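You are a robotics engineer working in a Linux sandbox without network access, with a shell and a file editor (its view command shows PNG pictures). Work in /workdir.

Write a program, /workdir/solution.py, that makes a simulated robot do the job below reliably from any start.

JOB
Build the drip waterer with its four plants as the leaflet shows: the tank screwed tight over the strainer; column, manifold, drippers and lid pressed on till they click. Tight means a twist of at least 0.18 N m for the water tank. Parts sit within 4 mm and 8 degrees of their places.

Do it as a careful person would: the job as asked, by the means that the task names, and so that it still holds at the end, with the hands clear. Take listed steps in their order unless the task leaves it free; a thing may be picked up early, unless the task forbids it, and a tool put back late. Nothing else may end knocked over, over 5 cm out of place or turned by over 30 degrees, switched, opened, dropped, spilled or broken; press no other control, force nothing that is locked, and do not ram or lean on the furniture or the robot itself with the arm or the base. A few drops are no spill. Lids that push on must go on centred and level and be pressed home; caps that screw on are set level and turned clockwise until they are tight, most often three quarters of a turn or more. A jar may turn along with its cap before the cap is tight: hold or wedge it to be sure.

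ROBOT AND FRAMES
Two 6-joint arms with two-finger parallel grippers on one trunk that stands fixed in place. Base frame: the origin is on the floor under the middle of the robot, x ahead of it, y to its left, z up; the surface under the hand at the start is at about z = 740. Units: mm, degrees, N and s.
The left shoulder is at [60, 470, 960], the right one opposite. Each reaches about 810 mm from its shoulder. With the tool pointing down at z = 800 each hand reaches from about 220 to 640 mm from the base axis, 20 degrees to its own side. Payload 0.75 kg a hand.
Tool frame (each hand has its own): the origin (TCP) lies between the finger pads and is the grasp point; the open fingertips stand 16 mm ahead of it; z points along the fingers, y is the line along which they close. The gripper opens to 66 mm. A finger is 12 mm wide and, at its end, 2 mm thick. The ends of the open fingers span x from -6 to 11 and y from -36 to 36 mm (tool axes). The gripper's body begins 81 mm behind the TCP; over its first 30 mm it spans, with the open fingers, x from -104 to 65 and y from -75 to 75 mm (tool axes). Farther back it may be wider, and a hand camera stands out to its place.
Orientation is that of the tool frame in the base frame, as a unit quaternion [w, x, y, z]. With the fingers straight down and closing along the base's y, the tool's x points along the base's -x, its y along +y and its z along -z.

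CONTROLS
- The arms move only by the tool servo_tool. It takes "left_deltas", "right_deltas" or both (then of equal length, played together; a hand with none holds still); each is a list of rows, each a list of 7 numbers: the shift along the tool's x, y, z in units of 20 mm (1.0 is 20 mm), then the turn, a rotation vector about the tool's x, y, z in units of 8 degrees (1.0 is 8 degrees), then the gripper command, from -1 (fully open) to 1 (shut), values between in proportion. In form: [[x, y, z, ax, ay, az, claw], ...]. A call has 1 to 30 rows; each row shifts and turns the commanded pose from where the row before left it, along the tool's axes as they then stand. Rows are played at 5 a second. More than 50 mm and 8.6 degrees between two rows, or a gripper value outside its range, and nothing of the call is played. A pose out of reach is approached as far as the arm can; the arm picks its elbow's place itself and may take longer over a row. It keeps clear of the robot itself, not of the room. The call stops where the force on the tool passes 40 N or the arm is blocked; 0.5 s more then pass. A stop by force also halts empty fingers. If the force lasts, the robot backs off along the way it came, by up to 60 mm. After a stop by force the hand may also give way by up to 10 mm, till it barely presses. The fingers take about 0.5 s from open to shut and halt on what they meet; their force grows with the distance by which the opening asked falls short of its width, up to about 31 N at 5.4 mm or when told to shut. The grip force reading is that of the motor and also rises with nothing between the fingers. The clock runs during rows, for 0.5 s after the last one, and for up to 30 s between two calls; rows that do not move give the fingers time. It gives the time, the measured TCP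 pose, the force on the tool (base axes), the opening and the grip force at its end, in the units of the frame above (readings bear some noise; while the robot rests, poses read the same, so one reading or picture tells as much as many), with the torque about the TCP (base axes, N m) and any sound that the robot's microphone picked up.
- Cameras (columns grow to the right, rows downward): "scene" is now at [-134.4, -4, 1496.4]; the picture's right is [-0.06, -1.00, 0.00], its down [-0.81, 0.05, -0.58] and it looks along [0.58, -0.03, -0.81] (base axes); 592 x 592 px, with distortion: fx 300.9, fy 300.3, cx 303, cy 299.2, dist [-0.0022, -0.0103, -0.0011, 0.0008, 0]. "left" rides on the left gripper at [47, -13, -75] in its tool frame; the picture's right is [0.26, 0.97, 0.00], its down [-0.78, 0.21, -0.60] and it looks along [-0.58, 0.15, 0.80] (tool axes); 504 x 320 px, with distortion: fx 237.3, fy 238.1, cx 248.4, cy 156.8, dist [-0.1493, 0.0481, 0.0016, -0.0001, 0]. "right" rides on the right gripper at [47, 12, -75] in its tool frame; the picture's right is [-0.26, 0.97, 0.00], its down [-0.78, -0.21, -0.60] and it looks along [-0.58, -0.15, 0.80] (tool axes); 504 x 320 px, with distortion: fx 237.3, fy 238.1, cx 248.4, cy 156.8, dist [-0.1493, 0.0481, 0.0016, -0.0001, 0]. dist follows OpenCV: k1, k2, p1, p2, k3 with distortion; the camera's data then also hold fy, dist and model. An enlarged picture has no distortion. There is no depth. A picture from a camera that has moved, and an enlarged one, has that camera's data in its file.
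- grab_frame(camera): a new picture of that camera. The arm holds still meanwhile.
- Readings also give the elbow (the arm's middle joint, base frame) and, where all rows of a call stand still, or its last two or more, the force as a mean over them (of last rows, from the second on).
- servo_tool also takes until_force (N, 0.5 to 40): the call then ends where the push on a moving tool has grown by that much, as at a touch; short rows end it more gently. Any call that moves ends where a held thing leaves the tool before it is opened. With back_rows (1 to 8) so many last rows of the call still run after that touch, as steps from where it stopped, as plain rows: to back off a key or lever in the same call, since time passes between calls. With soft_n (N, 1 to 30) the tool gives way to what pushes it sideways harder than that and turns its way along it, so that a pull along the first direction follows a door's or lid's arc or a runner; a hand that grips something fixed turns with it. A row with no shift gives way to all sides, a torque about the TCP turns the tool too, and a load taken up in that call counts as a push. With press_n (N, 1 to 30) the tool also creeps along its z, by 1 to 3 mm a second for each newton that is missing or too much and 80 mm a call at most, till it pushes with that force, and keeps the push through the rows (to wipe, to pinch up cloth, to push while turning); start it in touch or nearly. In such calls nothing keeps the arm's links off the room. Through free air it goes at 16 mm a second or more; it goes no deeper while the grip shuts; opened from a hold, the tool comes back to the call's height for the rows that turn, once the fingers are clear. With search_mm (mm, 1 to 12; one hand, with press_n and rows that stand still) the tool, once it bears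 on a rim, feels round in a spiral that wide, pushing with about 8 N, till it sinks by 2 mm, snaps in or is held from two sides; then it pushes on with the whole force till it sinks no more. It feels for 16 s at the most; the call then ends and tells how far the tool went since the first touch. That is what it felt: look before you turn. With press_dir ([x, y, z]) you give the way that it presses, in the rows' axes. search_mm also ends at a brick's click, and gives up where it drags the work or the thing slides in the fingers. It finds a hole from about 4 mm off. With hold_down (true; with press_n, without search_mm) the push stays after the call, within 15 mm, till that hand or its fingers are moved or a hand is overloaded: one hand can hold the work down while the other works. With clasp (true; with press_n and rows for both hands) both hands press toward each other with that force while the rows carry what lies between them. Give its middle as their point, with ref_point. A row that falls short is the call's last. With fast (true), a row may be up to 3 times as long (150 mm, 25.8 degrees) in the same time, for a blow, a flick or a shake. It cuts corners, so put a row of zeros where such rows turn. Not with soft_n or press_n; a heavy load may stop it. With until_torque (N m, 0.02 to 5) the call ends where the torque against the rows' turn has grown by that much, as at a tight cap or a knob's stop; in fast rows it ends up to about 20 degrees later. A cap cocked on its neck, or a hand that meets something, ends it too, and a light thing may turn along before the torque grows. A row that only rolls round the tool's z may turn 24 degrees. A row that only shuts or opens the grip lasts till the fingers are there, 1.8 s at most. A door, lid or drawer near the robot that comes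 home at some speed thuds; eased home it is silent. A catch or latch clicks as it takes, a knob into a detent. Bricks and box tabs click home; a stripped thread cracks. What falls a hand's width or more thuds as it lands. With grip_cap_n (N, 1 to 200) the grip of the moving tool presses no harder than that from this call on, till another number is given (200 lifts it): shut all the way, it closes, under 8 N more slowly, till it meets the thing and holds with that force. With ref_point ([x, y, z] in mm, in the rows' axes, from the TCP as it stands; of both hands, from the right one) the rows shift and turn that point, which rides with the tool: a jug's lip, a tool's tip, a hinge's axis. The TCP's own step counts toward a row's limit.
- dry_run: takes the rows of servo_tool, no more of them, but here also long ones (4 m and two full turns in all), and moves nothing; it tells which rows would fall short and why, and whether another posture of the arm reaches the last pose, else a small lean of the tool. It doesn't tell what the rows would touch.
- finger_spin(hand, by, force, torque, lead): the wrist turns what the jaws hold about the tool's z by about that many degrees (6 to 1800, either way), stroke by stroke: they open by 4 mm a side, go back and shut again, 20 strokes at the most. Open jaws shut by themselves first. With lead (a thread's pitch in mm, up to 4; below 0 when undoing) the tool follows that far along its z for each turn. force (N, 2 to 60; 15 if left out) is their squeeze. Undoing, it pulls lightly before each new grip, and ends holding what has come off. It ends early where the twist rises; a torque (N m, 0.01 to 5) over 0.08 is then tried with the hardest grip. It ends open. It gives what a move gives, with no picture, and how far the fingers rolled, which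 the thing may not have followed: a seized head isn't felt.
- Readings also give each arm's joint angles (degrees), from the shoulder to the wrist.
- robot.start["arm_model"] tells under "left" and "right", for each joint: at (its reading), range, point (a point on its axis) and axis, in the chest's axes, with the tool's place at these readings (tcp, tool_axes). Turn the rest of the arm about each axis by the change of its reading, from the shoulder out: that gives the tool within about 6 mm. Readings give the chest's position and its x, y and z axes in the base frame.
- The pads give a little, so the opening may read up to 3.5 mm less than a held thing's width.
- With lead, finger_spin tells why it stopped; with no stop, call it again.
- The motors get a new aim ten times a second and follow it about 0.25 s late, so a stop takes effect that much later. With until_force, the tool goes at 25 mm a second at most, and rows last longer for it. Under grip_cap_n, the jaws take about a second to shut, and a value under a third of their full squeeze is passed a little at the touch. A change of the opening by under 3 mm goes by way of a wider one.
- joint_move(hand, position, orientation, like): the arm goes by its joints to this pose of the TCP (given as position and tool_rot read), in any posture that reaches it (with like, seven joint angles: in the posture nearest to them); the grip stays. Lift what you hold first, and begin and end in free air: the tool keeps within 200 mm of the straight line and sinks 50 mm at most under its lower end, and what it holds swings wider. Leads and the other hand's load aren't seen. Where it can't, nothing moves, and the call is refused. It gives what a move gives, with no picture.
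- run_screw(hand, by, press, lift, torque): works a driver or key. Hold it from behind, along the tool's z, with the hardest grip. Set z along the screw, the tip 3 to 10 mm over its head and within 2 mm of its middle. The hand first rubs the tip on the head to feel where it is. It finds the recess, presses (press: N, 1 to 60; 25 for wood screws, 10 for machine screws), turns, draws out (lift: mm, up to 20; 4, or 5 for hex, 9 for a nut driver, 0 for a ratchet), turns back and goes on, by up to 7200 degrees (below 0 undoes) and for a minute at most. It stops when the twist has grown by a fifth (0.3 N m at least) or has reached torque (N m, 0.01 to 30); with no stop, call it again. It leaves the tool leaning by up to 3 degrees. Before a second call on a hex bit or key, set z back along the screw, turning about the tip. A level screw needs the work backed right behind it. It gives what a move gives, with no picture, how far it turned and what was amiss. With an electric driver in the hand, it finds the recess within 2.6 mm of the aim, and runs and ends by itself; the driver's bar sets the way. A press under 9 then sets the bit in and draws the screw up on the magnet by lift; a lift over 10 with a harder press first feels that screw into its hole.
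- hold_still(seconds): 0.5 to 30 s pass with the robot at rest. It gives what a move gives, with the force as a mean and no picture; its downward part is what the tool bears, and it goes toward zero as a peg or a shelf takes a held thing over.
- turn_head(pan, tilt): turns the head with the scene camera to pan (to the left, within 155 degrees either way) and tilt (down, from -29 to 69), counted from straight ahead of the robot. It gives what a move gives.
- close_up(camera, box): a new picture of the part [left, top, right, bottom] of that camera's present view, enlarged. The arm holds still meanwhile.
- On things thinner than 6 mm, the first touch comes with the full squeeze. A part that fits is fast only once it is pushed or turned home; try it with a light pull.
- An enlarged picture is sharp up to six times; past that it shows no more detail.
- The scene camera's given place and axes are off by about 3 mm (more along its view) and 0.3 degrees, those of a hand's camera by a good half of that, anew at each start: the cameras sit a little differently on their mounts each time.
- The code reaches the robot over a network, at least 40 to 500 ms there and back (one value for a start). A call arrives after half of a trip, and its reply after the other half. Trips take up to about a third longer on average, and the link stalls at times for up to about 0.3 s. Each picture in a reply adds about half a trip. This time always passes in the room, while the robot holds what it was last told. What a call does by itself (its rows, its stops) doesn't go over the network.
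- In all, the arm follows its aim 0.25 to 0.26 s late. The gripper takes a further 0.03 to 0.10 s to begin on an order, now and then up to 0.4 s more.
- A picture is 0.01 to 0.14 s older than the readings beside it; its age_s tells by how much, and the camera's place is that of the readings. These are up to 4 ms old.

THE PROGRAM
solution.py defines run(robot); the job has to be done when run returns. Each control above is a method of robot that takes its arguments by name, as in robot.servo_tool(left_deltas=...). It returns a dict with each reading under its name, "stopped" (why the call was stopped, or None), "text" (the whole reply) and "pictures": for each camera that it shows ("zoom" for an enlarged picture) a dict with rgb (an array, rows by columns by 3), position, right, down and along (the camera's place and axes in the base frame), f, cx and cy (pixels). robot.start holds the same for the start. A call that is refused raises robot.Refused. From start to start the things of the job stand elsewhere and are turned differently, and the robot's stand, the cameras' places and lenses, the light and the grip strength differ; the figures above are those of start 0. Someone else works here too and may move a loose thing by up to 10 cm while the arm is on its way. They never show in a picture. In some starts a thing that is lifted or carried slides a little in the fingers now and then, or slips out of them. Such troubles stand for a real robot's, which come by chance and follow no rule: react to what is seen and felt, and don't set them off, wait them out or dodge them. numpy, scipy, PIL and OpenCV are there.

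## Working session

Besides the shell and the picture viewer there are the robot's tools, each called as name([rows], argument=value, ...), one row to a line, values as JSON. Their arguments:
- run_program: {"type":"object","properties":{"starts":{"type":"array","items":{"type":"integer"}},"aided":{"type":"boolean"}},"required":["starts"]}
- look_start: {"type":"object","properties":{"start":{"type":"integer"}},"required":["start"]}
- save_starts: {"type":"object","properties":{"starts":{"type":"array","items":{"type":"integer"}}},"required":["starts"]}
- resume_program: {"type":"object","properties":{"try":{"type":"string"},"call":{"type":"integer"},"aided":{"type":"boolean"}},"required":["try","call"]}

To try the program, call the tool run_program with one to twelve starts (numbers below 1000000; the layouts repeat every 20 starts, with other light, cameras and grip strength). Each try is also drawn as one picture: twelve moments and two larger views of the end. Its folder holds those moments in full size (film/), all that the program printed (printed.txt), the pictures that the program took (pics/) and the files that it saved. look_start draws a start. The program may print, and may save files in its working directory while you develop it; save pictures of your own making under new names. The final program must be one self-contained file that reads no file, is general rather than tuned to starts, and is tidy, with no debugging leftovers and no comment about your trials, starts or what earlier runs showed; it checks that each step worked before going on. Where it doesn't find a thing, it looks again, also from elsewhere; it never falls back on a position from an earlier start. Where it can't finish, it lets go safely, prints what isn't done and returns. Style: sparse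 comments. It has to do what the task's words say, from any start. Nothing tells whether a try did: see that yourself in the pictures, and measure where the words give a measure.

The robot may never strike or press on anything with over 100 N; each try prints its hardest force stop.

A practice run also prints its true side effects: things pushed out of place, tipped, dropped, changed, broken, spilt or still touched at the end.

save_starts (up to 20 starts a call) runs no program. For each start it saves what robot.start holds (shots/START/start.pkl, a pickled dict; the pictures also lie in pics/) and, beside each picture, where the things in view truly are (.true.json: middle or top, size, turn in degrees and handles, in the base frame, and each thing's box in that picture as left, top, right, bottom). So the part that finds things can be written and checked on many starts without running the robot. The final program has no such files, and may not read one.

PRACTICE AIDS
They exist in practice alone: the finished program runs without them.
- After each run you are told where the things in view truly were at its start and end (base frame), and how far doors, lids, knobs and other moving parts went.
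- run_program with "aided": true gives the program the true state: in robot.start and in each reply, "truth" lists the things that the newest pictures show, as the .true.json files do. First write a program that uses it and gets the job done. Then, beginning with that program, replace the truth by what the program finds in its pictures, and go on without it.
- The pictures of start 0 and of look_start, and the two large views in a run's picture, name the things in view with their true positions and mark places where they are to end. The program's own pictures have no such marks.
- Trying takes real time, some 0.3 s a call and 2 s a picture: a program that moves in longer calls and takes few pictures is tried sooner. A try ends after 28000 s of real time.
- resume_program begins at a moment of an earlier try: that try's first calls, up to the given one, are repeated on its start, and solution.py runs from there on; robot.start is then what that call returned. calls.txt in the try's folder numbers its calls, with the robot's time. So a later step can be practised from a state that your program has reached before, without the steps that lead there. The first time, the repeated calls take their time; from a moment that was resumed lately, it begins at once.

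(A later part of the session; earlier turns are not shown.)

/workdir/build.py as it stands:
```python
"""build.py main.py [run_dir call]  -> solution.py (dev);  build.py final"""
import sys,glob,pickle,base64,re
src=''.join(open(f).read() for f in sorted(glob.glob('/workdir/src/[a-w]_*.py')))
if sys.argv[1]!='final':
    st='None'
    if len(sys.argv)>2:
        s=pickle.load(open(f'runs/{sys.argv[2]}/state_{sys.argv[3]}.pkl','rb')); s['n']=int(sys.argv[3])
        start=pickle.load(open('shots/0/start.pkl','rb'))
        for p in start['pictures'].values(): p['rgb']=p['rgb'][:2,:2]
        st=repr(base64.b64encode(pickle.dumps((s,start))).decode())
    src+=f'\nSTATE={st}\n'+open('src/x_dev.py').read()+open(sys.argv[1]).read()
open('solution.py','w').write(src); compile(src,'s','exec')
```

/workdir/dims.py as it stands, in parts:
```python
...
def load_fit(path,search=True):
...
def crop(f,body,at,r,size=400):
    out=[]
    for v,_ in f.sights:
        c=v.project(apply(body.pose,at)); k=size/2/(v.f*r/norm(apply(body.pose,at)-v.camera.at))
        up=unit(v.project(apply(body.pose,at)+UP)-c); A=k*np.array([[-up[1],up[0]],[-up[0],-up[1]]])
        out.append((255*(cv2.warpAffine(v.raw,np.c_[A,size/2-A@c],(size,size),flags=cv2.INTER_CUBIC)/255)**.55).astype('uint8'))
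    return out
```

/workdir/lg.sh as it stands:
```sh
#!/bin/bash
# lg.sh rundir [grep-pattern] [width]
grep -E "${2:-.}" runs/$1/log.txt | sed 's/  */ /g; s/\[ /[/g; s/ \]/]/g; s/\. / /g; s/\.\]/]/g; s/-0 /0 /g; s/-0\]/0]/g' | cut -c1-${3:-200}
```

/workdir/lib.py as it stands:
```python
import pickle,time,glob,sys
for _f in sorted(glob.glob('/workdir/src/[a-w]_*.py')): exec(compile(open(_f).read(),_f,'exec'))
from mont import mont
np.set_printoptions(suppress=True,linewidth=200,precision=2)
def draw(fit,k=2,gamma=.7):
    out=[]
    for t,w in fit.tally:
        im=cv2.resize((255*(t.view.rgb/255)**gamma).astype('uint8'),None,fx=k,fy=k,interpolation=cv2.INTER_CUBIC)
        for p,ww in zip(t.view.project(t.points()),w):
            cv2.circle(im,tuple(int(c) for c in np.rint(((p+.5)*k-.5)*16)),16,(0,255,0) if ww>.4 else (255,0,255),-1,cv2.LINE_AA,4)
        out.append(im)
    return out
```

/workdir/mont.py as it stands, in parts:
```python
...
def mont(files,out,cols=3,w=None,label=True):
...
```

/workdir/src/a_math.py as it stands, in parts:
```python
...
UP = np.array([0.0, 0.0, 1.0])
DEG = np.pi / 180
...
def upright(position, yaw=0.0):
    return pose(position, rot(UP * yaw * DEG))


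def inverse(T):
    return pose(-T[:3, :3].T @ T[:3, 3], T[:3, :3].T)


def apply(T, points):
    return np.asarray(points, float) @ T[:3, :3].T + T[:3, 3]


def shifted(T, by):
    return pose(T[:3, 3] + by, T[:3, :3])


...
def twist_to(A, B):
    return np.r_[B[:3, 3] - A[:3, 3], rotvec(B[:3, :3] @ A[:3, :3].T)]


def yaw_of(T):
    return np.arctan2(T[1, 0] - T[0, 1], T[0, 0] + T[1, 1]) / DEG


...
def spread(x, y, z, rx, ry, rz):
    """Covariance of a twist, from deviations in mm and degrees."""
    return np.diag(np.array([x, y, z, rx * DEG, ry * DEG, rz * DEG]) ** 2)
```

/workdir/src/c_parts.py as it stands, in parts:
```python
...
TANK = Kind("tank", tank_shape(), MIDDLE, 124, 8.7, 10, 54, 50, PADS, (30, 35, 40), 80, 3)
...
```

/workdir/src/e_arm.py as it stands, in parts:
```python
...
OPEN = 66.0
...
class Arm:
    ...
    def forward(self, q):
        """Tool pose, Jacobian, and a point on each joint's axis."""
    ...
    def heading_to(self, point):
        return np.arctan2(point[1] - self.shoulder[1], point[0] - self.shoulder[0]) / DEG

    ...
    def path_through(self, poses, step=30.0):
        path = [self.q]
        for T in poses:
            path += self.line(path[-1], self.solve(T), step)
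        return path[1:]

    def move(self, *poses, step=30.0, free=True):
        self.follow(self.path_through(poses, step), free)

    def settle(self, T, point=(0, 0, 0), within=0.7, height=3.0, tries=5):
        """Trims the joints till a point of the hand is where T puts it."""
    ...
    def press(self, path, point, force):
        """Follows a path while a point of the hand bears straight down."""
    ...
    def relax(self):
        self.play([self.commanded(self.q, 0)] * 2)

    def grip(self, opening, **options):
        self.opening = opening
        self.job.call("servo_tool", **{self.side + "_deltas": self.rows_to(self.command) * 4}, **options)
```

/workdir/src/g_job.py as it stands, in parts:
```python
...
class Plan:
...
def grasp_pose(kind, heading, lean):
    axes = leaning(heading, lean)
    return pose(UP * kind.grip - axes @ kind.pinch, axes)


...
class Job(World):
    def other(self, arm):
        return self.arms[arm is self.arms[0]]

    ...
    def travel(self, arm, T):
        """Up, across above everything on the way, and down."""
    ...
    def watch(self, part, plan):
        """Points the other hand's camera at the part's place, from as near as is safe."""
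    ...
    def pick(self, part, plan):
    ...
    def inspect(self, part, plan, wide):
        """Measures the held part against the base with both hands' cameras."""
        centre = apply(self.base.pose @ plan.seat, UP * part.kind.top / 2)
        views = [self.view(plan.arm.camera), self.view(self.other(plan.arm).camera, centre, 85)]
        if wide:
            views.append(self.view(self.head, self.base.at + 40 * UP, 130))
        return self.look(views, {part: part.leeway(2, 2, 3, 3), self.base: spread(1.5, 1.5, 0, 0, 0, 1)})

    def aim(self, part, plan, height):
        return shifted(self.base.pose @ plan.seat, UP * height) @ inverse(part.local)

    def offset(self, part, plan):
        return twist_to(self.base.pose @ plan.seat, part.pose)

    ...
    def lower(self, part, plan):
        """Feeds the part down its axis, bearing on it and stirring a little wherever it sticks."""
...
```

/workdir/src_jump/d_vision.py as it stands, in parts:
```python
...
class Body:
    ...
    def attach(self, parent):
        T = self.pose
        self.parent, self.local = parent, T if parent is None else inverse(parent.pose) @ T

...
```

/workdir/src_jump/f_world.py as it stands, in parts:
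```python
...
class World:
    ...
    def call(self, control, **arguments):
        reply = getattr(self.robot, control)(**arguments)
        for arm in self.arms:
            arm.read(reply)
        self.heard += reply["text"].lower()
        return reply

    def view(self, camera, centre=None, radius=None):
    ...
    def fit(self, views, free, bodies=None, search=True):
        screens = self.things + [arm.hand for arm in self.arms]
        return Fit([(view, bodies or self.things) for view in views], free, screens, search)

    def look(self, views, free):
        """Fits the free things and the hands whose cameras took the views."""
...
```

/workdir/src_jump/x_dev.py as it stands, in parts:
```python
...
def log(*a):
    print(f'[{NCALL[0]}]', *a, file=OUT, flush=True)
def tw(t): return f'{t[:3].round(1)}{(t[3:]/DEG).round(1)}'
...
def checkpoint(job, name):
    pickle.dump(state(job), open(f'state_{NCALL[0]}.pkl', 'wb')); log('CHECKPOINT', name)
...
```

```bash
cd /workdir && ./lg.sh 014_start0 . 170 | grep -v '^ ' | grep -vE '\] mv . [0-9] ' | head -52;  ./lg.sh 014_start0 'RESULT|!!|CHECK|lowered|END' 100; ./lg.sh 014_start0 . 170 | grep -v '^ ' | grep -vE '\] mv . [0-9] ' | tail -26
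```

```text
[248] CHECKPOINT dripper
[248] PLAN dripper right ['[409 -378 797] head 100 lean 50 str 381 cost 1.0', '[592 -16 883] head 30 lean 50 str 552 cost 1.2'] 3.2s wall 175
[250] mv r 29 [412.6 -393.7 843.3] err [1.4 -0.4 1.2][0.1 -0.2 0.2] q [-12 27 112 49 72 -143] F [0 -1 1] gap 28.3
[252] FIT1 0.6s right:0.67 scene:0.60 | dripper[-0.5 0.1 0][-0.1 0 0](0.48/42,0.59/54) right hand[-0.6 0.5 0.9][0.5 0.5 0.2]
[256] mv r 14 [409.3 -378.7 827.7] err [0.8 0 0.1][0.1 -0.1 0.2] q [-10 29 114 51 68 -145] F [7 -2 -5] gap 14.3
[258] mv r 26 [591.4 -17.8 925.5] err [0.1 -0.6 0.3][0 -0.2 -0.1] q [43 45 60 -23 27 27] F [-5 -8 -1] gap 14.3
[261] FIT2 0.9s right:0.81 left:0.72 scene:0.63 | dripper[0.5 -0.9 -0.9][0.1 0.5 -0.1](0.75/46,0.83/29,0.00/0) base[0.1 0 0][0 0 -0.3](0.00/0,0.68/68,0.74/751) left hand[
[269] FIT3 0.4s right:0.81 left:0.72 | dripper[0.2 0 -0.2][0 -0.4 0](0.75/48,0.84/28) base[-0.2 0.3 0][0 0 0](0.00/0,0.71/67) left hand[-0.2 0.3 -0.2][0 0 0.1] right hand
[270] aligned [-0.1 0.3 30.3][0.2 0.1 -0.1]
[271] press 0.0 z 898.1 err [-0.4 1 1.2] [0.2 -0.1 0.2] F [0 -1 5] 0.05 gap 14.7
[272] press 0.0 z 895.0 err [-0.5 0.4 0.9] [0 0.1 0.1] F [-2 -1 4] -0.09 gap 14.7
[273] press 0 z 891.0 err [-0.6 0 0] [0 0.1 0] F [3 2 5] -0.19 gap 14.7
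[274] press 0 z 884.8 err [-0.6 0 -2.2] [-0.3 0.3 0.2] F [-10 -10 3] -0.08 gap 14.7
[275] press 0 z 880.4 err [-0.5 -0.1 -0.4] [-0.1 0.1 0.1] F [-6 -5 4] -0.04 gap 14.7
[276] press 0 z 876.0 err [-0.3 -0.3 -0.4] [-0.1 0.2 0] F [-4 -4 5] -0.16 gap 14.7
[277] press 0 z 871.6 err [0 0.3 -0.4] [-0.1 0.1 0] F [-1 -2 6] -0.14 gap 14.7
[278] press 0 z 871.7 err [0.1 0.3 1] [-0.2 -0.1 0] F [6 6 -3] 0.07 gap 14.7
[279] !! servo_tool None ['heard: snap'] 
[279] press 2.5 z 870.7 err [-0.3 -0.1 0] [0.1 -0.1 0.3] F [13 14 -2] -0.13 gap 14.7
[280] lowered [-0.3 -0.1 0.1][0 -0.1 0.4]
[285] FIT4 1.0s right:0.68 left:0.70 scene:0.63 | dripper[-1.1 0.3 0.3][-0.3 1.2 0](0.59/47,0.58/39,0.00/0) base[0.3 -0.3 0][0 0 0.1](0.00/0,0.71/68,0.74/751) left hand[0
[285] RESULT dripper [-1.1 0.3 0.3][-0.3 1.2 0]
[286] CHECKPOINT dripper
[286] PLAN dripper right ['[398 -322 798] head -20 lean 45 str 285 cost 0.6', '[524 53 883] head 50 lean 45 str 562 cost 1.6'] 3.1s wall 243
[287] mv r 20 [385.8 -318.3 844.9] err [0.9 -1.3 1.1][-0.1 0 0] q [47 11 137 -79 41 132] F [-2 -3 1] gap 28.7
[289] FIT5 0.4s right:0.61 scene:0.54 | dripper[-0.6 0.3 0.2][0 0 0](0.67/40,0.00/0) right hand[-0.2 0.1 -0.2][0.2 -0.2 0]
[293] mv r 13 [398.5 -319.9 827.8] err [0.8 1 0.4][0 0 0.3] q [44 16 136 -84 39 136] F [2 0 -7] gap 14.3
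[295] mv r 24 [522.5 54.6 922.4] err [-0.6 1.6 -2.3][-0.1 0.1 0.1] q [48 47 54 3 34 -5] F [12 12 1] gap 14.7
[298] FIT6 0.8s right:0.75 left:0.70 scene:0.62 | dripper[0.1 0.3 0.5][0.6 2 -0.6](0.61/52,0.74/40,0.00/0) base[0 -0.1 0][0 0 0.1](0.00/0,0.74/255,0.75/751) left hand[0.6
[301] FIT7 0.6s right:0.75 left:0.72 | dripper[-0.4 -0.1 0.2][0 -0.4 -0.1](0.61/51,0.75/40) base[0.3 -0.4 0][0 0 -0.1](0.00/0,0.75/253) left hand[0.7 -0.4 0.1][0.1 0 -0.1
[301] aligned [0.4 0.1 30.7][0.3 -0.5 0.2]
[302] press 0.0 z 899.0 err [-0.4 -0.2 2.1] [0.2 -0.1 0.1] F [-13 -13 2] 0.03 gap 14.7
[303] press 0.0 z 898.4 err [0.1 0.3 3.4] [0.3 -0.1 0.1] F [-12 -13 2] 0.05 gap 14.7
[304] press 2.5 z 889.4 err [-0.8 -0.2 -4.9] [-0.3 0.4 0.3] F [-10 -11 2] 0.03 gap 14.7
[305] press 0 z 886.4 err [0.4 -0.2 0.9] [-0.2 -0.2 0.3] F [3 2 5] 0.03 gap 14.7
[306] press 0 z 883.5 err [0.2 -0.2 1.1] [-0.3 -0.2 0.3] F [-1 -3 5] 0.04 gap 14.7
[307] press 0.0 z 879.9 err [0.4 -0.2 0.4] [0.2 -0.1 -0.2] F [4 3 6] 0.02 gap 14.7
[308] press 0 z 876.6 err [0.4 -0.3 0.7] [-0.1 0 -0.3] F [-7 -9 2] -0.01 gap 14.7
[309] press 0 z 874.5 err [-0.8 0.4 1.9] [0.1 -0.1 0.2] F [-4 -4 4] 0.0 gap 14.7
[310] press 0.0 z 872.4 err [0.2 -0.2 1.9] [0 -0.2 -0.2] F [-11 -13 3] 0.04 gap 14.7
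[311] press 0.0 z 872.3 err [0.3 0 2.1] [0.1 -0.2 -0.2] F [-5 -5 6] 0.06 gap 14.7
[312] !! servo_tool None ['heard: snap'] 
[312] press 2.5 z 870.0 err [-0.2 0.1 -0.2] [-0.1 0 0] F [-13 -12 4] 0.02 gap 14.7
[313] lowered [-0.2 0.2 -0.1][-0.2 -0.1 0]
[318] FIT8 1.1s right:0.73 left:0.71 scene:0.62 | dripper[-0.4 0 0][-1.1 0.5 0](0.52/44,0.65/45,0.76/15) base[-0.3 0.4 0][0 0 0.1](0.00/0,0.75/255,0.75/748) left hand[-0.
[318] RESULT dripper [-0.4 0 0][-1.1 0.5 0]
[319] CHECKPOINT dripper
[319] PLAN dripper right ['[397 -276 798] head 90 lean 35 str 347 cost 0.4', '[525 -86 884] head 60 lean 35 str 506 cost 0.3'] 3.1s wall 302
[320] mv r 20 [398.1 -287.1 847.2] err [1.2 -0.1 0.7][-0.1 0.1 0.2] q [11 16 122 50 47 -117] F [0 -2 0] gap 28.7
[322] FIT9 0.5s right:0.59 scene:0.37 | dripper[0.1 0.4 0.2][-0.1 0 0](0.55/39,0.56/53) right hand[-1 0.1 0.7][0.1 0.1 -0.1]
[327] mv r 14 [396.7 -275.4 827.2] err [0.1 -0.4 -0.5][-0.1 0.1 0.2] q [13 19 121 53 44 -120] F [4 1 -4] gap 14.7
[329] mv r 17 [526.1 -85.3 924.3] err [1 0.2 -0.7][0 0 0.1] q [35 32 76 22 41 -40] F [7 3 2] gap 14.7
[248] CHECKPOINT dripper
[279] !! servo_tool None ['heard: snap'] 
[280] lowered [-0.3 -0.1 0.1][0 -0.1 0.4]
[285] RESULT dripper [-1.1 0.3 0.3][-0.3 1.2 0]
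[286] CHECKPOINT dripper
[312] !! servo_tool None ['heard: snap'] 
[313] lowered [-0.2 0.2 -0.1][-0.2 -0.1 0]
[318] RESULT dripper [-0.4 0 0][-1.1 0.5 0]
[319] CHECKPOINT dripper
[343] !! servo_tool None ['heard: snap'] 
[344] lowered [-0.3 0.5 -0.1][0.1 -0.1 0.4]
[349] RESULT dripper [-1.9 0.6 0.3][0 1.9 0]
[350] CHECKPOINT dripper
[383] !! servo_tool None ['heard: snap'] 
[384] lowered [0.4 0.5 -0.8][-0.1 -0.1 0.1]
[389] RESULT dripper [-0.4 0.8 0][-0.4 0.2 0]
[390] CHECKPOINT strainer
[420] lowered [-0.2 1 1.2][0.4 0.3 -0.3]
[425] RESULT strainer [-0.4 0.3 0.9][-0.9 0.5 0]
[426] CHECKPOINT tank
[426] END wall 506 cpu 46
[389] FIT17 1.4s right:0.70 left:0.69 scene:0.67 | dripper[-0.4 0.8 0][-0.4 0.2 0](0.51/45,0.59/44,0.00/0) base[-0.1 0.7 0][0 0 0.2](0.61/97,0.73/365,0.77/638) left hand[
[389] RESULT dripper [-0.4 0.8 0][-0.4 0.2 0]
[390] CHECKPOINT strainer
[390] PLAN strainer right ['[411 -426 801] head 50 lean 40 str 274 cost 0.6', '[524 -16 898] head 40 lean 40 str 529 cost 0.8'] 3.6s wall 434
[391] mv r 22 [401.7 -436.2 848.5] err [-1 -0.8 0][-0.2 0.2 -0.1] q [-15 7 139 71 37 -127] F [-4 3 -1] gap 25.5
[393] FIT18 0.5s right:0.60 scene:0.39 | strainer[0.6 0.3 0][-0.1 0 0](0.38/66,0.67/109) right hand[-0.6 -0.1 -0.2][-0.1 0 -0.1]
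[398] mv r 14 [410.9 -425.9 830.3] err [0.3 -0.4 0.2][0 0 0] q [-12 12 138 77 35 -131] F [2 1 -6] gap 10.8
[400] mv r 25 [522.5 -16 928] err [-0.7 0.4 -1.9][-0.2 0.2 0.2] q [46 37 68 -5 35 7] F [-10 -10 -3] gap 10.8
[403] FIT19 1.3s right:0.69 left:0.65 scene:0.62 | strainer[0.1 1.2 -1.1][-1.9 -0.9 1.6](0.55/67,0.68/52,0.00/0) base[-0.2 0.2 0][0 0 -0.2](0.00/0,0.62/165,0.72/747) left
[407] FIT20 0.8s right:0.70 left:0.67 | strainer[1.1 -0.2 -0.6][0.5 2.5 -0.5](0.58/68,0.73/51) base[0 -0.4 0][0 0 -0.4](0.00/0,0.66/169) left hand[0 -0.2 0][0 -0.1 -0.1] 
[410] FIT21 0.8s right:0.68 left:0.67 | strainer[0.3 -0.3 -0.1][0.1 0.6 -0.1](0.62/68,0.70/51) base[0 -0.1 0][0 0 0](0.00/0,0.65/169) left hand[-0.1 -0.1 0][0 0 0] right 
[410] aligned [-0.5 0.3 19.7][-0.3 0.5 -0.1]
[411] press 0.0 z 899.3 err [-0.3 -0.3 0.2] [-0.1 0 0.1] F [6 7 3] -0.07 gap 10.8
[412] press 0 z 896.4 err [-1.2 0.3 1.1] [0.2 0 0.2] F [1 1 6] -0.05 gap 10.8
[413] press 0.0 z 892.6 err [-0.4 0.3 0.2] [0.3 0 -0.3] F [-11 -12 1] -0.06 gap 10.8
[414] press 0 z 889.1 err [-0.5 1.1 0.5] [0 -0.1 0.2] F [-1 2 5] -0.09 gap 10.8
[415] press 0 z 886.7 err [-0.4 0.6 1.6] [0.2 0 -0.3] F [1 2 7] -0.11 gap 10.8
[416] press 0.0 z 884.7 err [-0.5 0.7 1.3] [0.2 0 0.2] F [0 2 6] -0.05 gap 10.8
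[417] press 0.0 z 884.2 err [-0.3 0.6 0.8] [0 -0.1 -0.3] F [-14 -16 2] 0.04 gap 10.8
[418] press 2.5 z 884.1 err [-0.5 1 0.9] [0.2 0.1 0.2] F [-4 -4 6] 0.01 gap 10.8
[419] press 5.0 z 884.0 err [-0.4 0.8 0.9] [0.4 0.1 -0.2] F [0 -1 12] -0.02 gap 10.8
[420] lowered [-0.2 1 1.2][0.4 0.3 -0.3]
[425] FIT22 1.3s right:0.73 left:0.66 scene:0.62 | strainer[-0.4 0.3 0.9][-0.9 0.5 0](0.73/80,0.77/59,0.00/0) base[0 0.5 0][0 0 0.4](0.00/0,0.65/164,0.72/747) left hand[-
[425] RESULT strainer [-0.4 0.3 0.9][-0.9 0.5 0]
[426] CHECKPOINT tank
[426] END wall 506 cpu 46
```

```bash
cd /workdir && cat > /tmp/t.py <<'E'
import sys; sys.path.insert(0,'/workdir')
from dims import *
ims=[]
for n in (21,22):
    f=load_fit(f'runs/014_start0/fit{n:03d}.pkl'); b=[b for b in f.free if b.name=='strainer'][0]
    ims+=crop(f,b,UP*10,32,350)[:2]
f=load_fit('runs/013_start0/fit013.pkl')
for nm,z,r in (('tank',40,55),('lid',14,40)):
    b=[b for b in f.screens if b.name==nm][0]; ims+=crop(f,b,UP*z,r,350)
mont(ims,'v/a.png',4)
E
python /tmp/t.py; ls pics runs/002_start0/pics runs/003_start0/pics | head -60
```

```text
pics:

runs/002_start0/pics:
000_left.json
000_left.png
000_right.json
000_right.png
000_scene.json
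000_scene.png
003_scene.json
003_scene.png
004_zoom.json
004_zoom.png
005_zoom.json
005_zoom.png
006_zoom.json
006_zoom.png
007_zoom.json
007_zoom.png
008_zoom.json
008_zoom.png
009_zoom.json
009_zoom.png
010_zoom.json
010_zoom.png
011_zoom.json
011_zoom.png
012_zoom.json
012_zoom.png
013_zoom.json
013_zoom.png
015_zoom.json
015_zoom.png
016_zoom.json
016_zoom.png
017_zoom.json
017_zoom.png
018_zoom.json
018_zoom.png
019_zoom.json
019_zoom.png
020_zoom.json
020_zoom.png
021_zoom.json
021_zoom.png

runs/003_start0/pics:
000_left.json
000_left.png
000_right.json
000_right.png
000_scene.json
000_scene.png
```

View /workdir/v/a.png

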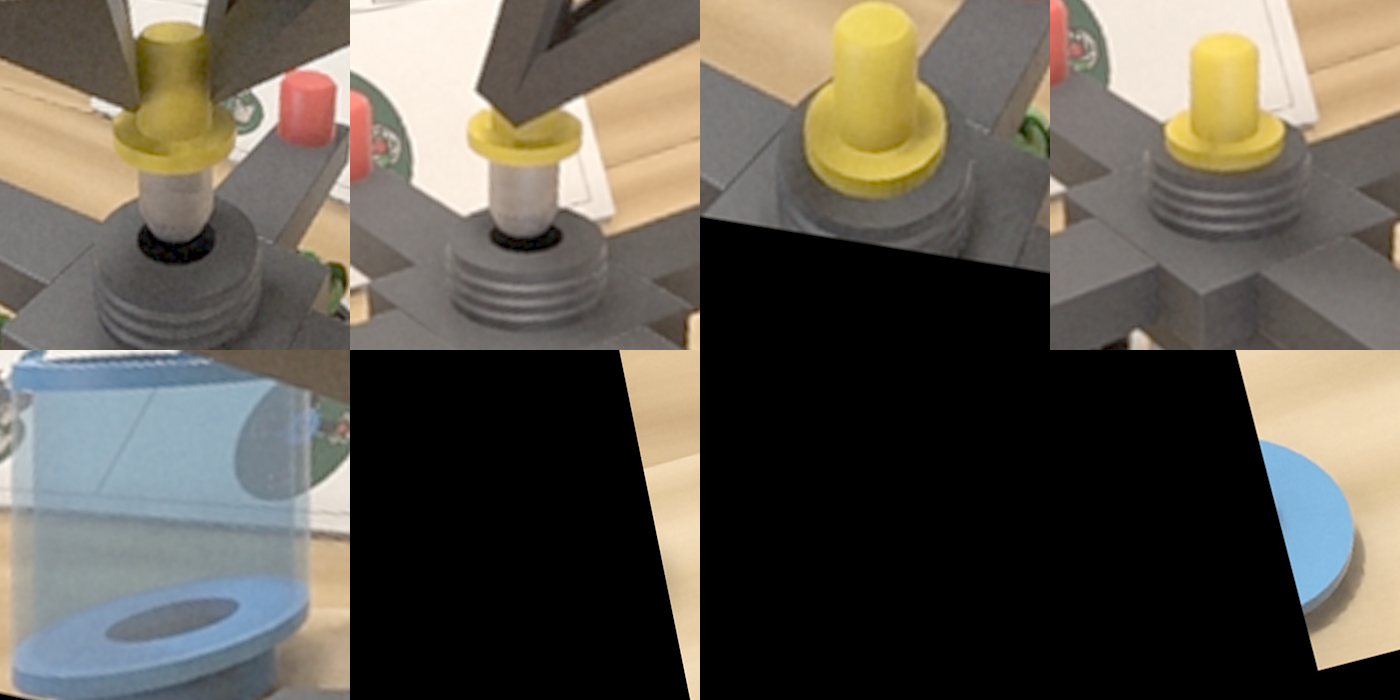

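```bash
cd /workdir && cat > m3.py <<'E'
def jt(arm):
    J = arm.forward(arm.q)[1]
    return J.T @ np.r_[arm.force / 1000, arm.torque]
def main(job):
    global KEEP
    KEEP = True
    kind = TANK; place = (0, 0)
    part = [p for p in job.parts if p.kind is kind][0]
    plan = job.plan(part, place); arm = plan.arm
    T = job.base.pose @ plan.seat @ plan.grasp
    h0 = arm.heading_to(job.base.at) + 45
    plan.seat = plan.seat @ upright(0, h0 - np.arctan2(T[1, 2], T[0, 2]) / DEG)
    job.pick(part, plan); job.watch(part, plan)
    job.travel(arm, job.aim(part, plan, 48)); job.inspect(part, plan, True)
    arm.move(job.aim(part, plan, 36), step=4); arm.settle(job.aim(part, plan, 36), part.local[:3, 3]); job.inspect(part, plan, False)
    arm.move(job.aim(part, plan, 18), step=4); arm.settle(job.aim(part, plan, 18), part.local[:3, 3]); job.inspect(part, plan, False)
    arm.settle(job.aim(part, plan, 18), part.local[:3, 3])
    log('aligned', tw(job.offset(part, plan)))
    job.lower(part, plan); log('lowered', tw(job.offset(part, plan)))
    job.inspect(part, plan, False); log('seen', tw(job.offset(part, plan)))
    job.call('hold_still', seconds=.5); checkpoint(job, 'set')
    y0 = yaw_of(job.base.pose)
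    for stroke in range(8):
        z = job.offset(part, plan)[2]
        axis = upright(apply(job.base.pose, UP * (kind.seat + z)))
        at = lambda h: axis @ grasp_pose(kind, h, 40)
        if stroke:
            arm.move(*[at(h) for h in np.arange(h0 - 60, h0 + 1, 30)]); arm.settle(at(h0), kind.pinch)
            arm.grip(0)
        start = arm.hand.pose
        for d in range(10, 91, 10):
            arm.press(arm.path_through([axis @ upright(0, -d) @ inverse(axis) @ start]), kind.pinch, 3 if stroke == 0 else 1)
            log('TURN', stroke, d, 'jt', jt(arm), 'T', arm.torque)
        arm.relax(); arm.grip(OPEN)
        if stroke == 0:
            part.attach(job.base); arm.held = None; part.place = place
        part.local = shifted(plan.seat, UP * z)
        views = [job.view(arm.camera), job.view(job.other(arm).camera), job.view(job.head, job.base.at + 40 * UP, 130)]
        job.look(views, {job.base: spread(2, 2, 0, 0, 0, 12)})
        job.inspect(part, plan, True)
        log('STROKE', stroke, tw(job.offset(part, plan)), 'base', job.base.at, yaw_of(job.base.pose) - y0)
        job.call('hold_still', seconds=.5); checkpoint(job, 'stroke')
        if abs(yaw_of(job.base.pose) - y0) > 5: break
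E
python build.py m3.py 014_start0 426
```

```text
(no output)
```

resume_program(try="014_start0", call=426)

```text
start 0: the program ran to its end; ended at 1108 s after 215 calls; force stops 0; side effects: none; picture: runs/015_start0/film.png
truly, at the start (base frame, mm): potted jade plant middle [479.0, 347.0, 783.0], turned -89.0 degrees; potted jade plant middle [480.0, 267.0, 783.0], turned -89.0 degrees; potted jade plant middle [579.0, 348.0, 783.0], turned -89.0 degrees; potted jade plant middle [580.0, 268.0, 783.0], turned -89.0 degrees; yellow strainer middle [411.0, -424.0, 778.0], turned -84.0 degrees; square column middle [531.0, 192.0, 797.0], turned -89.0 degrees; cross manifold middle [558.0, -348.0, 768.0], turned -84.0 degrees; red dripper middle [390.0, -225.0, 772.0], turned -84.0 degrees; red dripper middle [395.0, -275.0, 772.0], turned -84.0 degrees; red dripper middle [400.0, -324.0, 772.0], turned -84.0 degrees; red dripper middle [405.0, -374.0, 772.0], turned -84.0 degrees; water tank middle [599.0, -203.0, 789.0], turned -84.0 degrees; tank lid middle [479.0, -216.0, 763.0], turned -84.0 degrees; waterer parts board middle [510.0, -313.0, 758.0], turned -84.0 degrees; waterer base middle [525.0, -15.0, 757.0], turned -90.0 degrees; waterer pot board middle [530.0, 267.0, 754.0], turned -89.0 degrees
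truly, at the end (base frame, mm): potted jade plant middle [527.0, -86.0, 786.0], turned -93.0 degrees; potted jade plant middle [596.0, -17.0, 786.0], turned -127.0 degrees; potted jade plant middle [456.0, -17.0, 786.0], turned -129.0 degrees; potted jade plant middle [527.0, 55.0, 786.0], turned -110.0 degrees; yellow strainer middle [525.0, -15.0, 875.0], turned -95.0 degrees; square column middle [525.0, -15.0, 802.0], turned 179.0 degrees; cross manifold middle [525.0, -15.0, 855.0], turned -91.0 degrees; red dripper middle [455.0, -14.0, 858.0], turned -146.0 degrees; red dripper middle [524.0, -85.0, 859.0], turned -112.0 degrees; red dripper middle [526.0, 55.0, 858.0], turned -14.0 degrees; red dripper middle [595.0, -16.0, 858.0], turned -157.0 degrees; water tank middle [525.0, -15.0, 905.0], turned -47.0 degrees; tank lid middle [480.0, -216.0, 763.0], turned -84.0 degrees; waterer base middle [525.0, -15.0, 757.0], turned -90.0 degrees; waterer leaflet middle [839.0, -10.0, 873.0], turned -96.0 degrees; waterer pot board middle [529.0, 268.0, 754.0], turned -90.0 degrees
```

```bash
cd /workdir && ./lg.sh 015_start0 . 190 | grep -v '^ ' | grep -vE '\] mv . [0-9] ' | head -42;  ./lg.sh 015_start0 'STROKE|!!|END' 140; ./lg.sh 015_start0 'TURN . (20|50|80)' 120
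```

```text
[426] PLAN tank right ['[601 -202 802] head 50 lean 40 str 489 cost 0.2', '[526 -14 918] head 40 lean 40 str 536 cost 0.5'] 1.1s wall 254
[427] mv r 13 [590.5 -211.4 874.1] err [-1.9 0.8 2.5][0.2 -0.2 0.1] q [19 33 88 42 29 -64] F [-10 -2 -1] gap 65.8
[429] FIT1 0.7s right:0.66 scene:0.64 | tank[-0.2 -0.1 0.4][0 0 0](0.81/245,0.84/482) right hand[0.2 -0.2 0][0 0.2 0]
[433] mv r 14 [601 -202.5 831.2] err [0.4 -0.3 -0.8][0 -0.1 -0.1] q [20 39 85 46 26 -68] F [10 4 -4] gap 51.4
[435] mv r 15 [526 -13.9 961.7] err [-0.3 0.3 -3.2][0.1 0 -0.2] q [35 48 42 35 67 -63] F [15 10 3] gap 51.4
[438] FIT2 1.3s right:0.61 left:0.69 scene:0.62 | tank[-0.9 -0.3 -0.2][-0.1 0 0.1](0.62/425,0.78/250,0.78/183) base[0 0 0][0 0 0](0.00/0,0.76/91,0.72/751) left hand[-0.1 -0.2 -0.1][0 -0.1 0.
[446] FIT3 0.7s right:0.60 left:0.70 | tank[0 0 0][0 -0.1 0](0.61/424,0.75/305) base[-0.3 -0.3 0][0 0 -0.4](0.00/0,0.77/91) left hand[0 -0.2 -0.4][0 -0.1 -0.1] right hand[0 -0.3 0.7][0 0 0]
[451] FIT4 0.7s right:0.61 left:0.68 | tank[0 0 0][0 0 0](0.63/424,0.72/302) base[-0.1 0 0][0 0 0](0.00/0,0.77/89) left hand[0 -0.2 -0.3][0 0 0] right hand[-0.3 0 -0.4][0 0.1 0]
[454] aligned [0.3 -0.4 18][0.1 -0.1 0.1]
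[455] press 0.0 z 926.4 err [-0.7 0.7 -0.2] [0.2 0 0] F [4 3 3] 0.04 gap 51.4
[456] press 0 z 925.1 err [-1 0.9 2.7] [0.2 0 0.2] F [0 0 4] 0.21 gap 51.4
[457] press 0.0 z 921.1 err [-0.5 -0.3 0] [0.1 0.1 0.1] F [-17 -11 -1] 0.05 gap 51.4
[458] press 0 z 919.8 err [0.2 0.5 2.7] [0.6 0.1 0] F [12 6 10] 0.24 gap 51.4
[459] press 0.0 z 919.8 err [0.1 0.5 4] [0.6 0.1 -0.1] F [8 3 9] 0.22 gap 51.4
[460] press 2.5 z 919.9 err [0.1 0.6 4] [0.4 0 -0.1] F [-11 -11 6] 0.06 gap 51.4
[461] lowered [-0.2 0.8 7.5][0.4 0.1 0]
[463] FIT5 0.6s right:0.64 left:0.69 | tank[0.3 0.1 -0.3][-0.1 0.6 0.1](0.71/424,0.74/302) base[0.3 -0.1 0][0 0 0](0.49/4,0.78/89) left hand[-0.1 -0.2 0.1][0 -0.1 0] right hand[0.1 -0.2 0.1]
[463] seen [-0.3 0.2 7.6][-0.2 0.1 -0.1]
[464] CHECKPOINT set
[465] press 3 z 920.3 err [0.1 -0.1 0.1] [0 -0.2 0.2] F [19 12 -1] 0.14 gap 51.4
[465] TURN 0 10 jt [-2.81 -0.11 -4.28 0.17 -3.82 -0.04] T [0.07 0.08 0.14]
[466] press 3 z 920.2 err [0.2 0.1 0] [-0.1 -0.2 0.2] F [20 14 1] 0.18 gap 51.4
[466] TURN 0 20 jt [-2.49 -1.19 -5.55 0.03 -3.84 -0.12] T [-0.38 0.17 0.18]
[467] press 3 z 920.2 err [0.4 0 0] [-0.2 0 0.1] F [18 13 1] 0.14 gap 51.4
[467] TURN 0 30 jt [-2 -0.92 -5.04 0.05 -3.16 0.02] T [-0.3 0.4 0.14]
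[468] press 3 z 920.1 err [-0.1 -0.2 -0.1] [-0.1 0 0] F [17 14 0] 0.07 gap 51.4
[468] TURN 0 40 jt [-1.21 -0.38 -4.67 -0.07 -2.83 0.01] T [-0.31 0.39 0.07]
[469] press 3 z 919.7 err [0.4 0 -0.5] [-0.1 -0.1 0] F [-15 -17 2] 0.09 gap 51.4
[469] TURN 0 50 jt [-1.05 -0.76 4.22 0.02 3 0.02] T [0.17 0 0.09]
[470] press 3 z 919.6 err [0.4 -0.1 -0.6] [0 0 -0.2] F [-14 -16 4] 0.15 gap 51.4
[470] TURN 0 60 jt [-0.84 -2.05 3.08 0.15 2.68 0] T [0.2 0 0.15]
[471] press 3 z 919.8 err [0.1 0.1 -0.4] [-0.1 0 0] F [-15 -19 3] 0.2 gap 51.4
[471] TURN 0 70 jt [-2.02 -1.12 4.1 0.23 3.61 -0.01] T [0.18 0.13 0.2]
[472] press 3 z 919.7 err [0.2 0.1 -0.5] [-0.2 0.2 -0.3] F [-16 -21 2] 0.26 gap 51.4
[472] TURN 0 80 jt [-2.19 -0.63 4.32 0.3 4.11 -0.05] T [0.23 0.04 0.26]
[473] press 3 z 919.7 err [0 0 -0.5] [-0.1 0 -0.1] F [-16 -22 2] 0.23 gap 51.4
[473] TURN 0 90 jt [-2.77 -0.41 4.18 0.33 4.71 0] T [0.28 0.16 0.23]
[478] FIT6 1.3s right:0.59 left:0.71 scene:0.56 | base[0.2 0.3 0][0 0 0.4](0.33/3,0.70/167,0.74/751) left hand[0.4 0.4 0.3][0 0 0] right hand[0.1 0.2 0.4][0.2 0 -0.2]
[481] FIT7 1.2s right:0.59 left:0.66 scene:0.58 | tank[-0.2 0.1 -0.9][-0.1 0.2 0](0.61/439,0.71/154,0.80/80) base[0 0 0][0 0 -0.1](0.25/4,0.75/92,0.73/750) left hand[-0.2 0.1 -0.1][-0.1 0.1 
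[481] STROKE 0 [-0.2 0.1 6.7][-0.1 0.2 0] base [526.35 -14.02 740] 0.33452194418902464
[482] CHECKPOINT stroke
[483] mv r 20 [526 -14 927.4] err [-0.3 0.4 3.2][0.4 -0.3 0.1] q [35 49 47 37 62 -67] F [3 2 2] gap 66.1
[481] STROKE 0 [-0.2 0.1 6.7][-0.1 0.2 0] base [526.35 -14.02 740] 0.33452194418902464
[506] STROKE 1 [0.1 0 5.8][0 0.1 0] base [526.36 -14.01 740] 0.33528187744986576
[527] STROKE 2 [0 0 5.1][0 0 0] base [526.39 -13.98 740] 0.3292534376994088
[547] STROKE 3 [-0.1 0 4.4][0 0.1 0] base [526.4 -13.99 740] 0.3391373821610091
[568] STROKE 4 [0 -0.1 3.5][0 0.2 0] base [526.39 -13.98 740] 0.3335131069731599
[592] STROKE 5 [-0.2 0.1 2.9][0 0.2 0] base [526.38 -14.02 740] 0.3261106449924922
[617] STROKE 6 [0.3 -0.2 2][-0.1 -0.2 0] base [526.4 -13.99 740] 0.3431388645869369
[640] STROKE 7 [0.1 0 1.3][0 0 0] base [526.38 -14 740] 0.32784127899219834
[641] END wall 684 cpu 34
[466] TURN 0 20 jt [-2.49 -1.19 -5.55 0.03 -3.84 -0.12] T [-0.38 0.17 0.18]
[469] TURN 0 50 jt [-1.05 -0.76 4.22 0.02 3 0.02] T [0.17 0 0.09]
[472] TURN 0 80 jt [-2.19 -0.63 4.32 0.3 4.11 -0.05] T [0.23 0.04 0.26]
[491] TURN 1 20 jt [-2.93 -0.26 -5.1 0.14 -3.92 -0.04] T [-0.08 0.26 0.25]
[494] TURN 1 50 jt [-0.51 -0.37 4.33 0.04 2.96 -0.01] T [0.15 -0.05 0.08]
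[497] TURN 1 80 jt [-2.49 -0.17 3.86 0.12 3.36 0.05] T [0.43 -0.3 0.25]
[512] TURN 2 20 jt [-2.48 -1.22 -5.53 0.3 -3.83 0] T [-0.14 0.33 0.23]
[515] TURN 2 50 jt [-0.19 -2.61 2.93 0.05 2.71 0] T [-0.07 0.13 0.03]
[518] TURN 2 80 jt [-1.34 -1.67 4.53 0.49 4.51 0.1] T [0.46 -0.2 0.22]
[532] TURN 3 20 jt [-2.33 -0.91 -5.82 0.34 -4.16 -0.04] T [-0.07 0.25 0.23]
[535] TURN 3 50 jt [-0.88 -1.99 2.49 -0.03 2.4 0] T [-0.2 0.34 0.05]
[538] TURN 3 80 jt [-2.61 -0.69 4.11 0.21 3.88 0] T [0.32 -0.02 0.26]
[553] TURN 4 20 jt [-2.96 0.23 -5.34 0.12 -4.22 -0.03] T [-0.16 0.27 0.22]
[556] TURN 4 50 jt [-0.94 -2.31 0.91 -0.09 1.21 0] T [0.03 0.12 0.09]
[559] TURN 4 80 jt [-2.09 -0.44 3.06 0.11 2.76 0.01] T [0.32 -0.1 0.24]
[577] TURN 5 20 jt [-2.45 0.5 -5.47 0.2 -4.38 -0.06] T [-0.15 0.23 0.23]
[580] TURN 5 50 jt [-0.72 0.15 4.34 0.05 2.82 0.02] T [0.21 -0.04 0.09]
[583] TURN 5 80 jt [-3.02 -0.19 4.06 0.13 3.66 0.01] T [0.26 0.02 0.21]
[602] TURN 6 20 jt [-3.15 -0.72 -5.23 0.18 -3.79 0.03] T [-0.11 0.37 0.23]
[605] TURN 6 50 jt [-0.48 -2.19 1.24 0.02 1.32 0.03] T [0.11 0.04 0.05]
[608] TURN 6 80 jt [-2.34 -0.56 3.68 0.17 3.34 -0.01] T [0.3 -0.05 0.25]
[625] TURN 7 20 jt [-3.16 -0.1 -5.02 0.1 -3.87 0.02] T [-0.14 0.37 0.23]
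[628] TURN 7 50 jt [-1.25 -2.48 -1.51 -0.15 -0.46 0.04] T [0.17 0.04 0.08]
[631] TURN 7 80 jt [-2.88 -0.81 3.49 0.16 3.38 0.1] T [0.46 0 0.25]
```

```bash
cd /workdir && cat > /tmp/t.py <<'E'
import sys; sys.path.insert(0,'/workdir')
from dims import *
ims=[]
for n in (4,5,7,21):
    f=load_fit(f'runs/015_start0/fit{n:03d}.pkl'); b=[b for b in f.screens if b.name=='manifold'][0]
    ims+=crop(f,b,UP*60,52,350)[:2]
mont(ims,'v/a.png',4)
E
python /tmp/t.py
```

```text
(no output)
```

View /workdir/v/a.png

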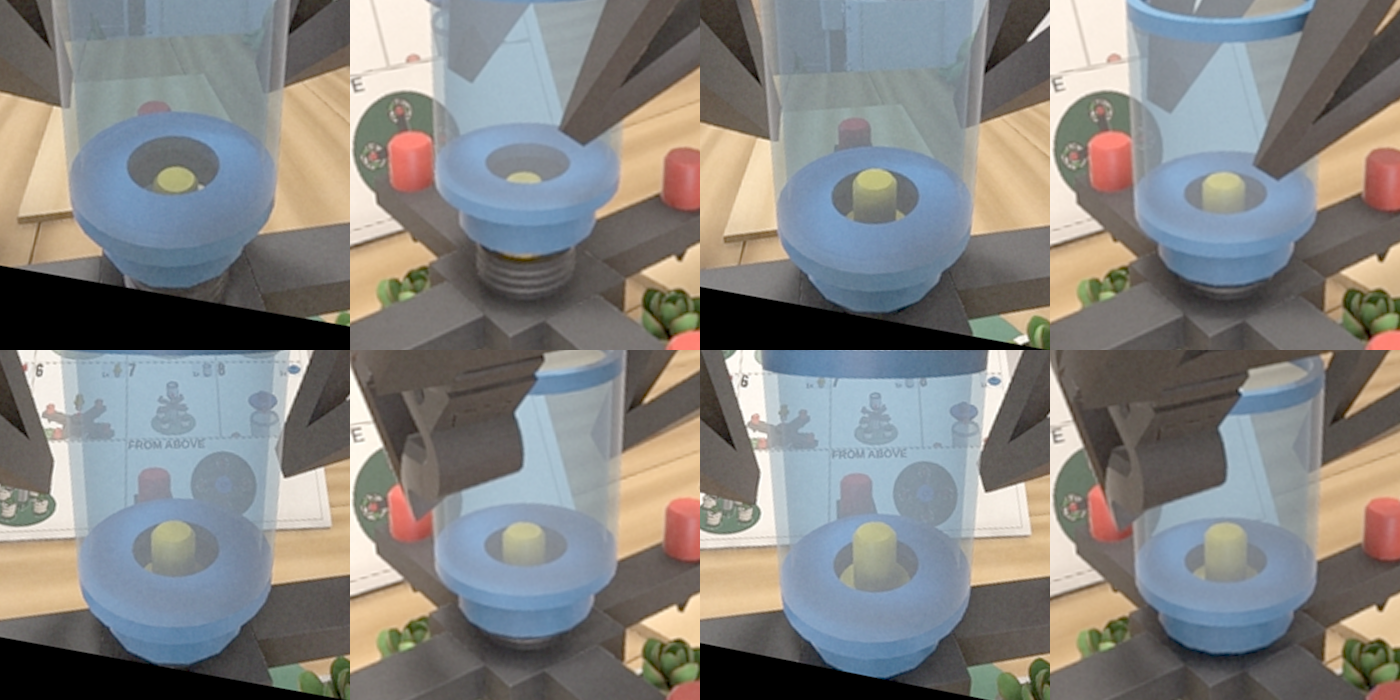

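```bash
cd /workdir && cat > m4.py <<'E'
def jt(arm):
    J = arm.forward(arm.q)[1]
    return J.T @ np.r_[arm.force / 1000, arm.torque]
def main(job):
    global KEEP
    KEEP = True
    kind = TANK; place = (0, 0)
    part = [p for p in job.parts if p.kind is kind][0]
    arm = job.arms[1]
    plan = Plan(arm, grasp_pose(kind, 0, 40), upright([0, 0, kind.seat], yaw_of(part.local)), OPEN)
    h0 = arm.heading_to(job.base.at) + 45
    y0 = yaw_of(job.base.pose)
    for stroke in range(1, 7):
        z = job.offset(part, plan)[2]
        axis = upright(apply(job.base.pose, UP * (kind.seat + z)))
        at = lambda h: axis @ grasp_pose(kind, h, 40)
        arm.move(*[at(h) for h in np.arange(h0 - 60, h0 + 1, 30)]); arm.settle(at(h0), kind.pinch)
        arm.grip(0)
        start = arm.hand.pose
        for d in range(9, 91, 9):
            T = axis @ upright(0, -d) @ inverse(axis) @ start
            arm.press(arm.path_through([T]), kind.pinch, 0)
            job.fit([job.view(job.head, job.base.at + 40 * UP, 130)], {job.base: spread(2, 2, 0, 0, 0, 5)})
            log('TURN', stroke, d, 'jt', jt(arm), 'T', arm.torque, 'lag', tw(twist_to(T, arm.hand.pose)), 'base', job.base.at.round(1), round(yaw_of(job.base.pose) - y0, 1))
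            if abs(yaw_of(job.base.pose) - y0) > 10: break
        arm.relax(); arm.grip(OPEN)
        job.inspect(part, plan, True)
        log('STROKE', stroke, tw(job.offset(part, plan)), 'base', job.base.at, yaw_of(job.base.pose) - y0)
        job.call('hold_still', seconds=.5); checkpoint(job, 'stroke')
        if abs(yaw_of(job.base.pose) - y0) > 10: break
E
python build.py m4.py 015_start0 641
```

```text
(no output)
```

resume_program(try="015_start0", call=641)

```text
start 0: the program ran to its end; ended at 1303 s after 135 calls; force stops 0; side effects: none; picture: runs/016_start0/film.png
truly, at the start (base frame, mm): potted jade plant middle [479.0, 347.0, 783.0], turned -89.0 degrees; potted jade plant middle [480.0, 267.0, 783.0], turned -89.0 degrees; potted jade plant middle [579.0, 348.0, 783.0], turned -89.0 degrees; potted jade plant middle [580.0, 268.0, 783.0], turned -89.0 degrees; yellow strainer middle [411.0, -424.0, 778.0], turned -84.0 degrees; square column middle [531.0, 192.0, 797.0], turned -89.0 degrees; cross manifold middle [558.0, -348.0, 768.0], turned -84.0 degrees; red dripper middle [390.0, -225.0, 772.0], turned -84.0 degrees; red dripper middle [395.0, -275.0, 772.0], turned -84.0 degrees; red dripper middle [400.0, -324.0, 772.0], turned -84.0 degrees; red dripper middle [405.0, -374.0, 772.0], turned -84.0 degrees; water tank middle [599.0, -203.0, 789.0], turned -84.0 degrees; tank lid middle [479.0, -216.0, 763.0], turned -84.0 degrees; waterer parts board middle [510.0, -313.0, 758.0], turned -84.0 degrees; waterer base middle [525.0, -15.0, 757.0], turned -90.0 degrees; waterer pot board middle [530.0, 267.0, 754.0], turned -89.0 degrees
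truly, at the end (base frame, mm): potted jade plant middle [515.0, -100.0, 786.0], turned -105.0 degrees; potted jade plant middle [598.0, -46.0, 786.0], turned -139.0 degrees; potted jade plant middle [460.0, -17.0, 786.0], turned -141.0 degrees; potted jade plant middle [544.0, 37.0, 786.0], turned -122.0 degrees; yellow strainer middle [529.0, -30.0, 875.0], turned -107.0 degrees; square column middle [528.0, -30.0, 802.0], turned 167.0 degrees; cross manifold middle [528.0, -30.0, 855.0], turned -103.0 degrees; red dripper middle [460.0, -15.0, 858.0], turned -158.0 degrees; red dripper middle [513.0, -98.0, 859.0], turned -124.0 degrees; red dripper middle [543.0, 38.0, 858.0], turned -26.0 degrees; red dripper middle [597.0, -45.0, 858.0], turned -169.0 degrees; water tank middle [528.0, -30.0, 902.0], turned -57.0 degrees; tank lid middle [480.0, -216.0, 763.0], turned -84.0 degrees; waterer base middle [528.0, -30.0, 757.0], turned -102.0 degrees; waterer leaflet middle [839.0, -10.0, 873.0], turned -96.0 degrees; waterer pot board middle [529.0, 268.0, 754.0], turned -90.0 degrees
```

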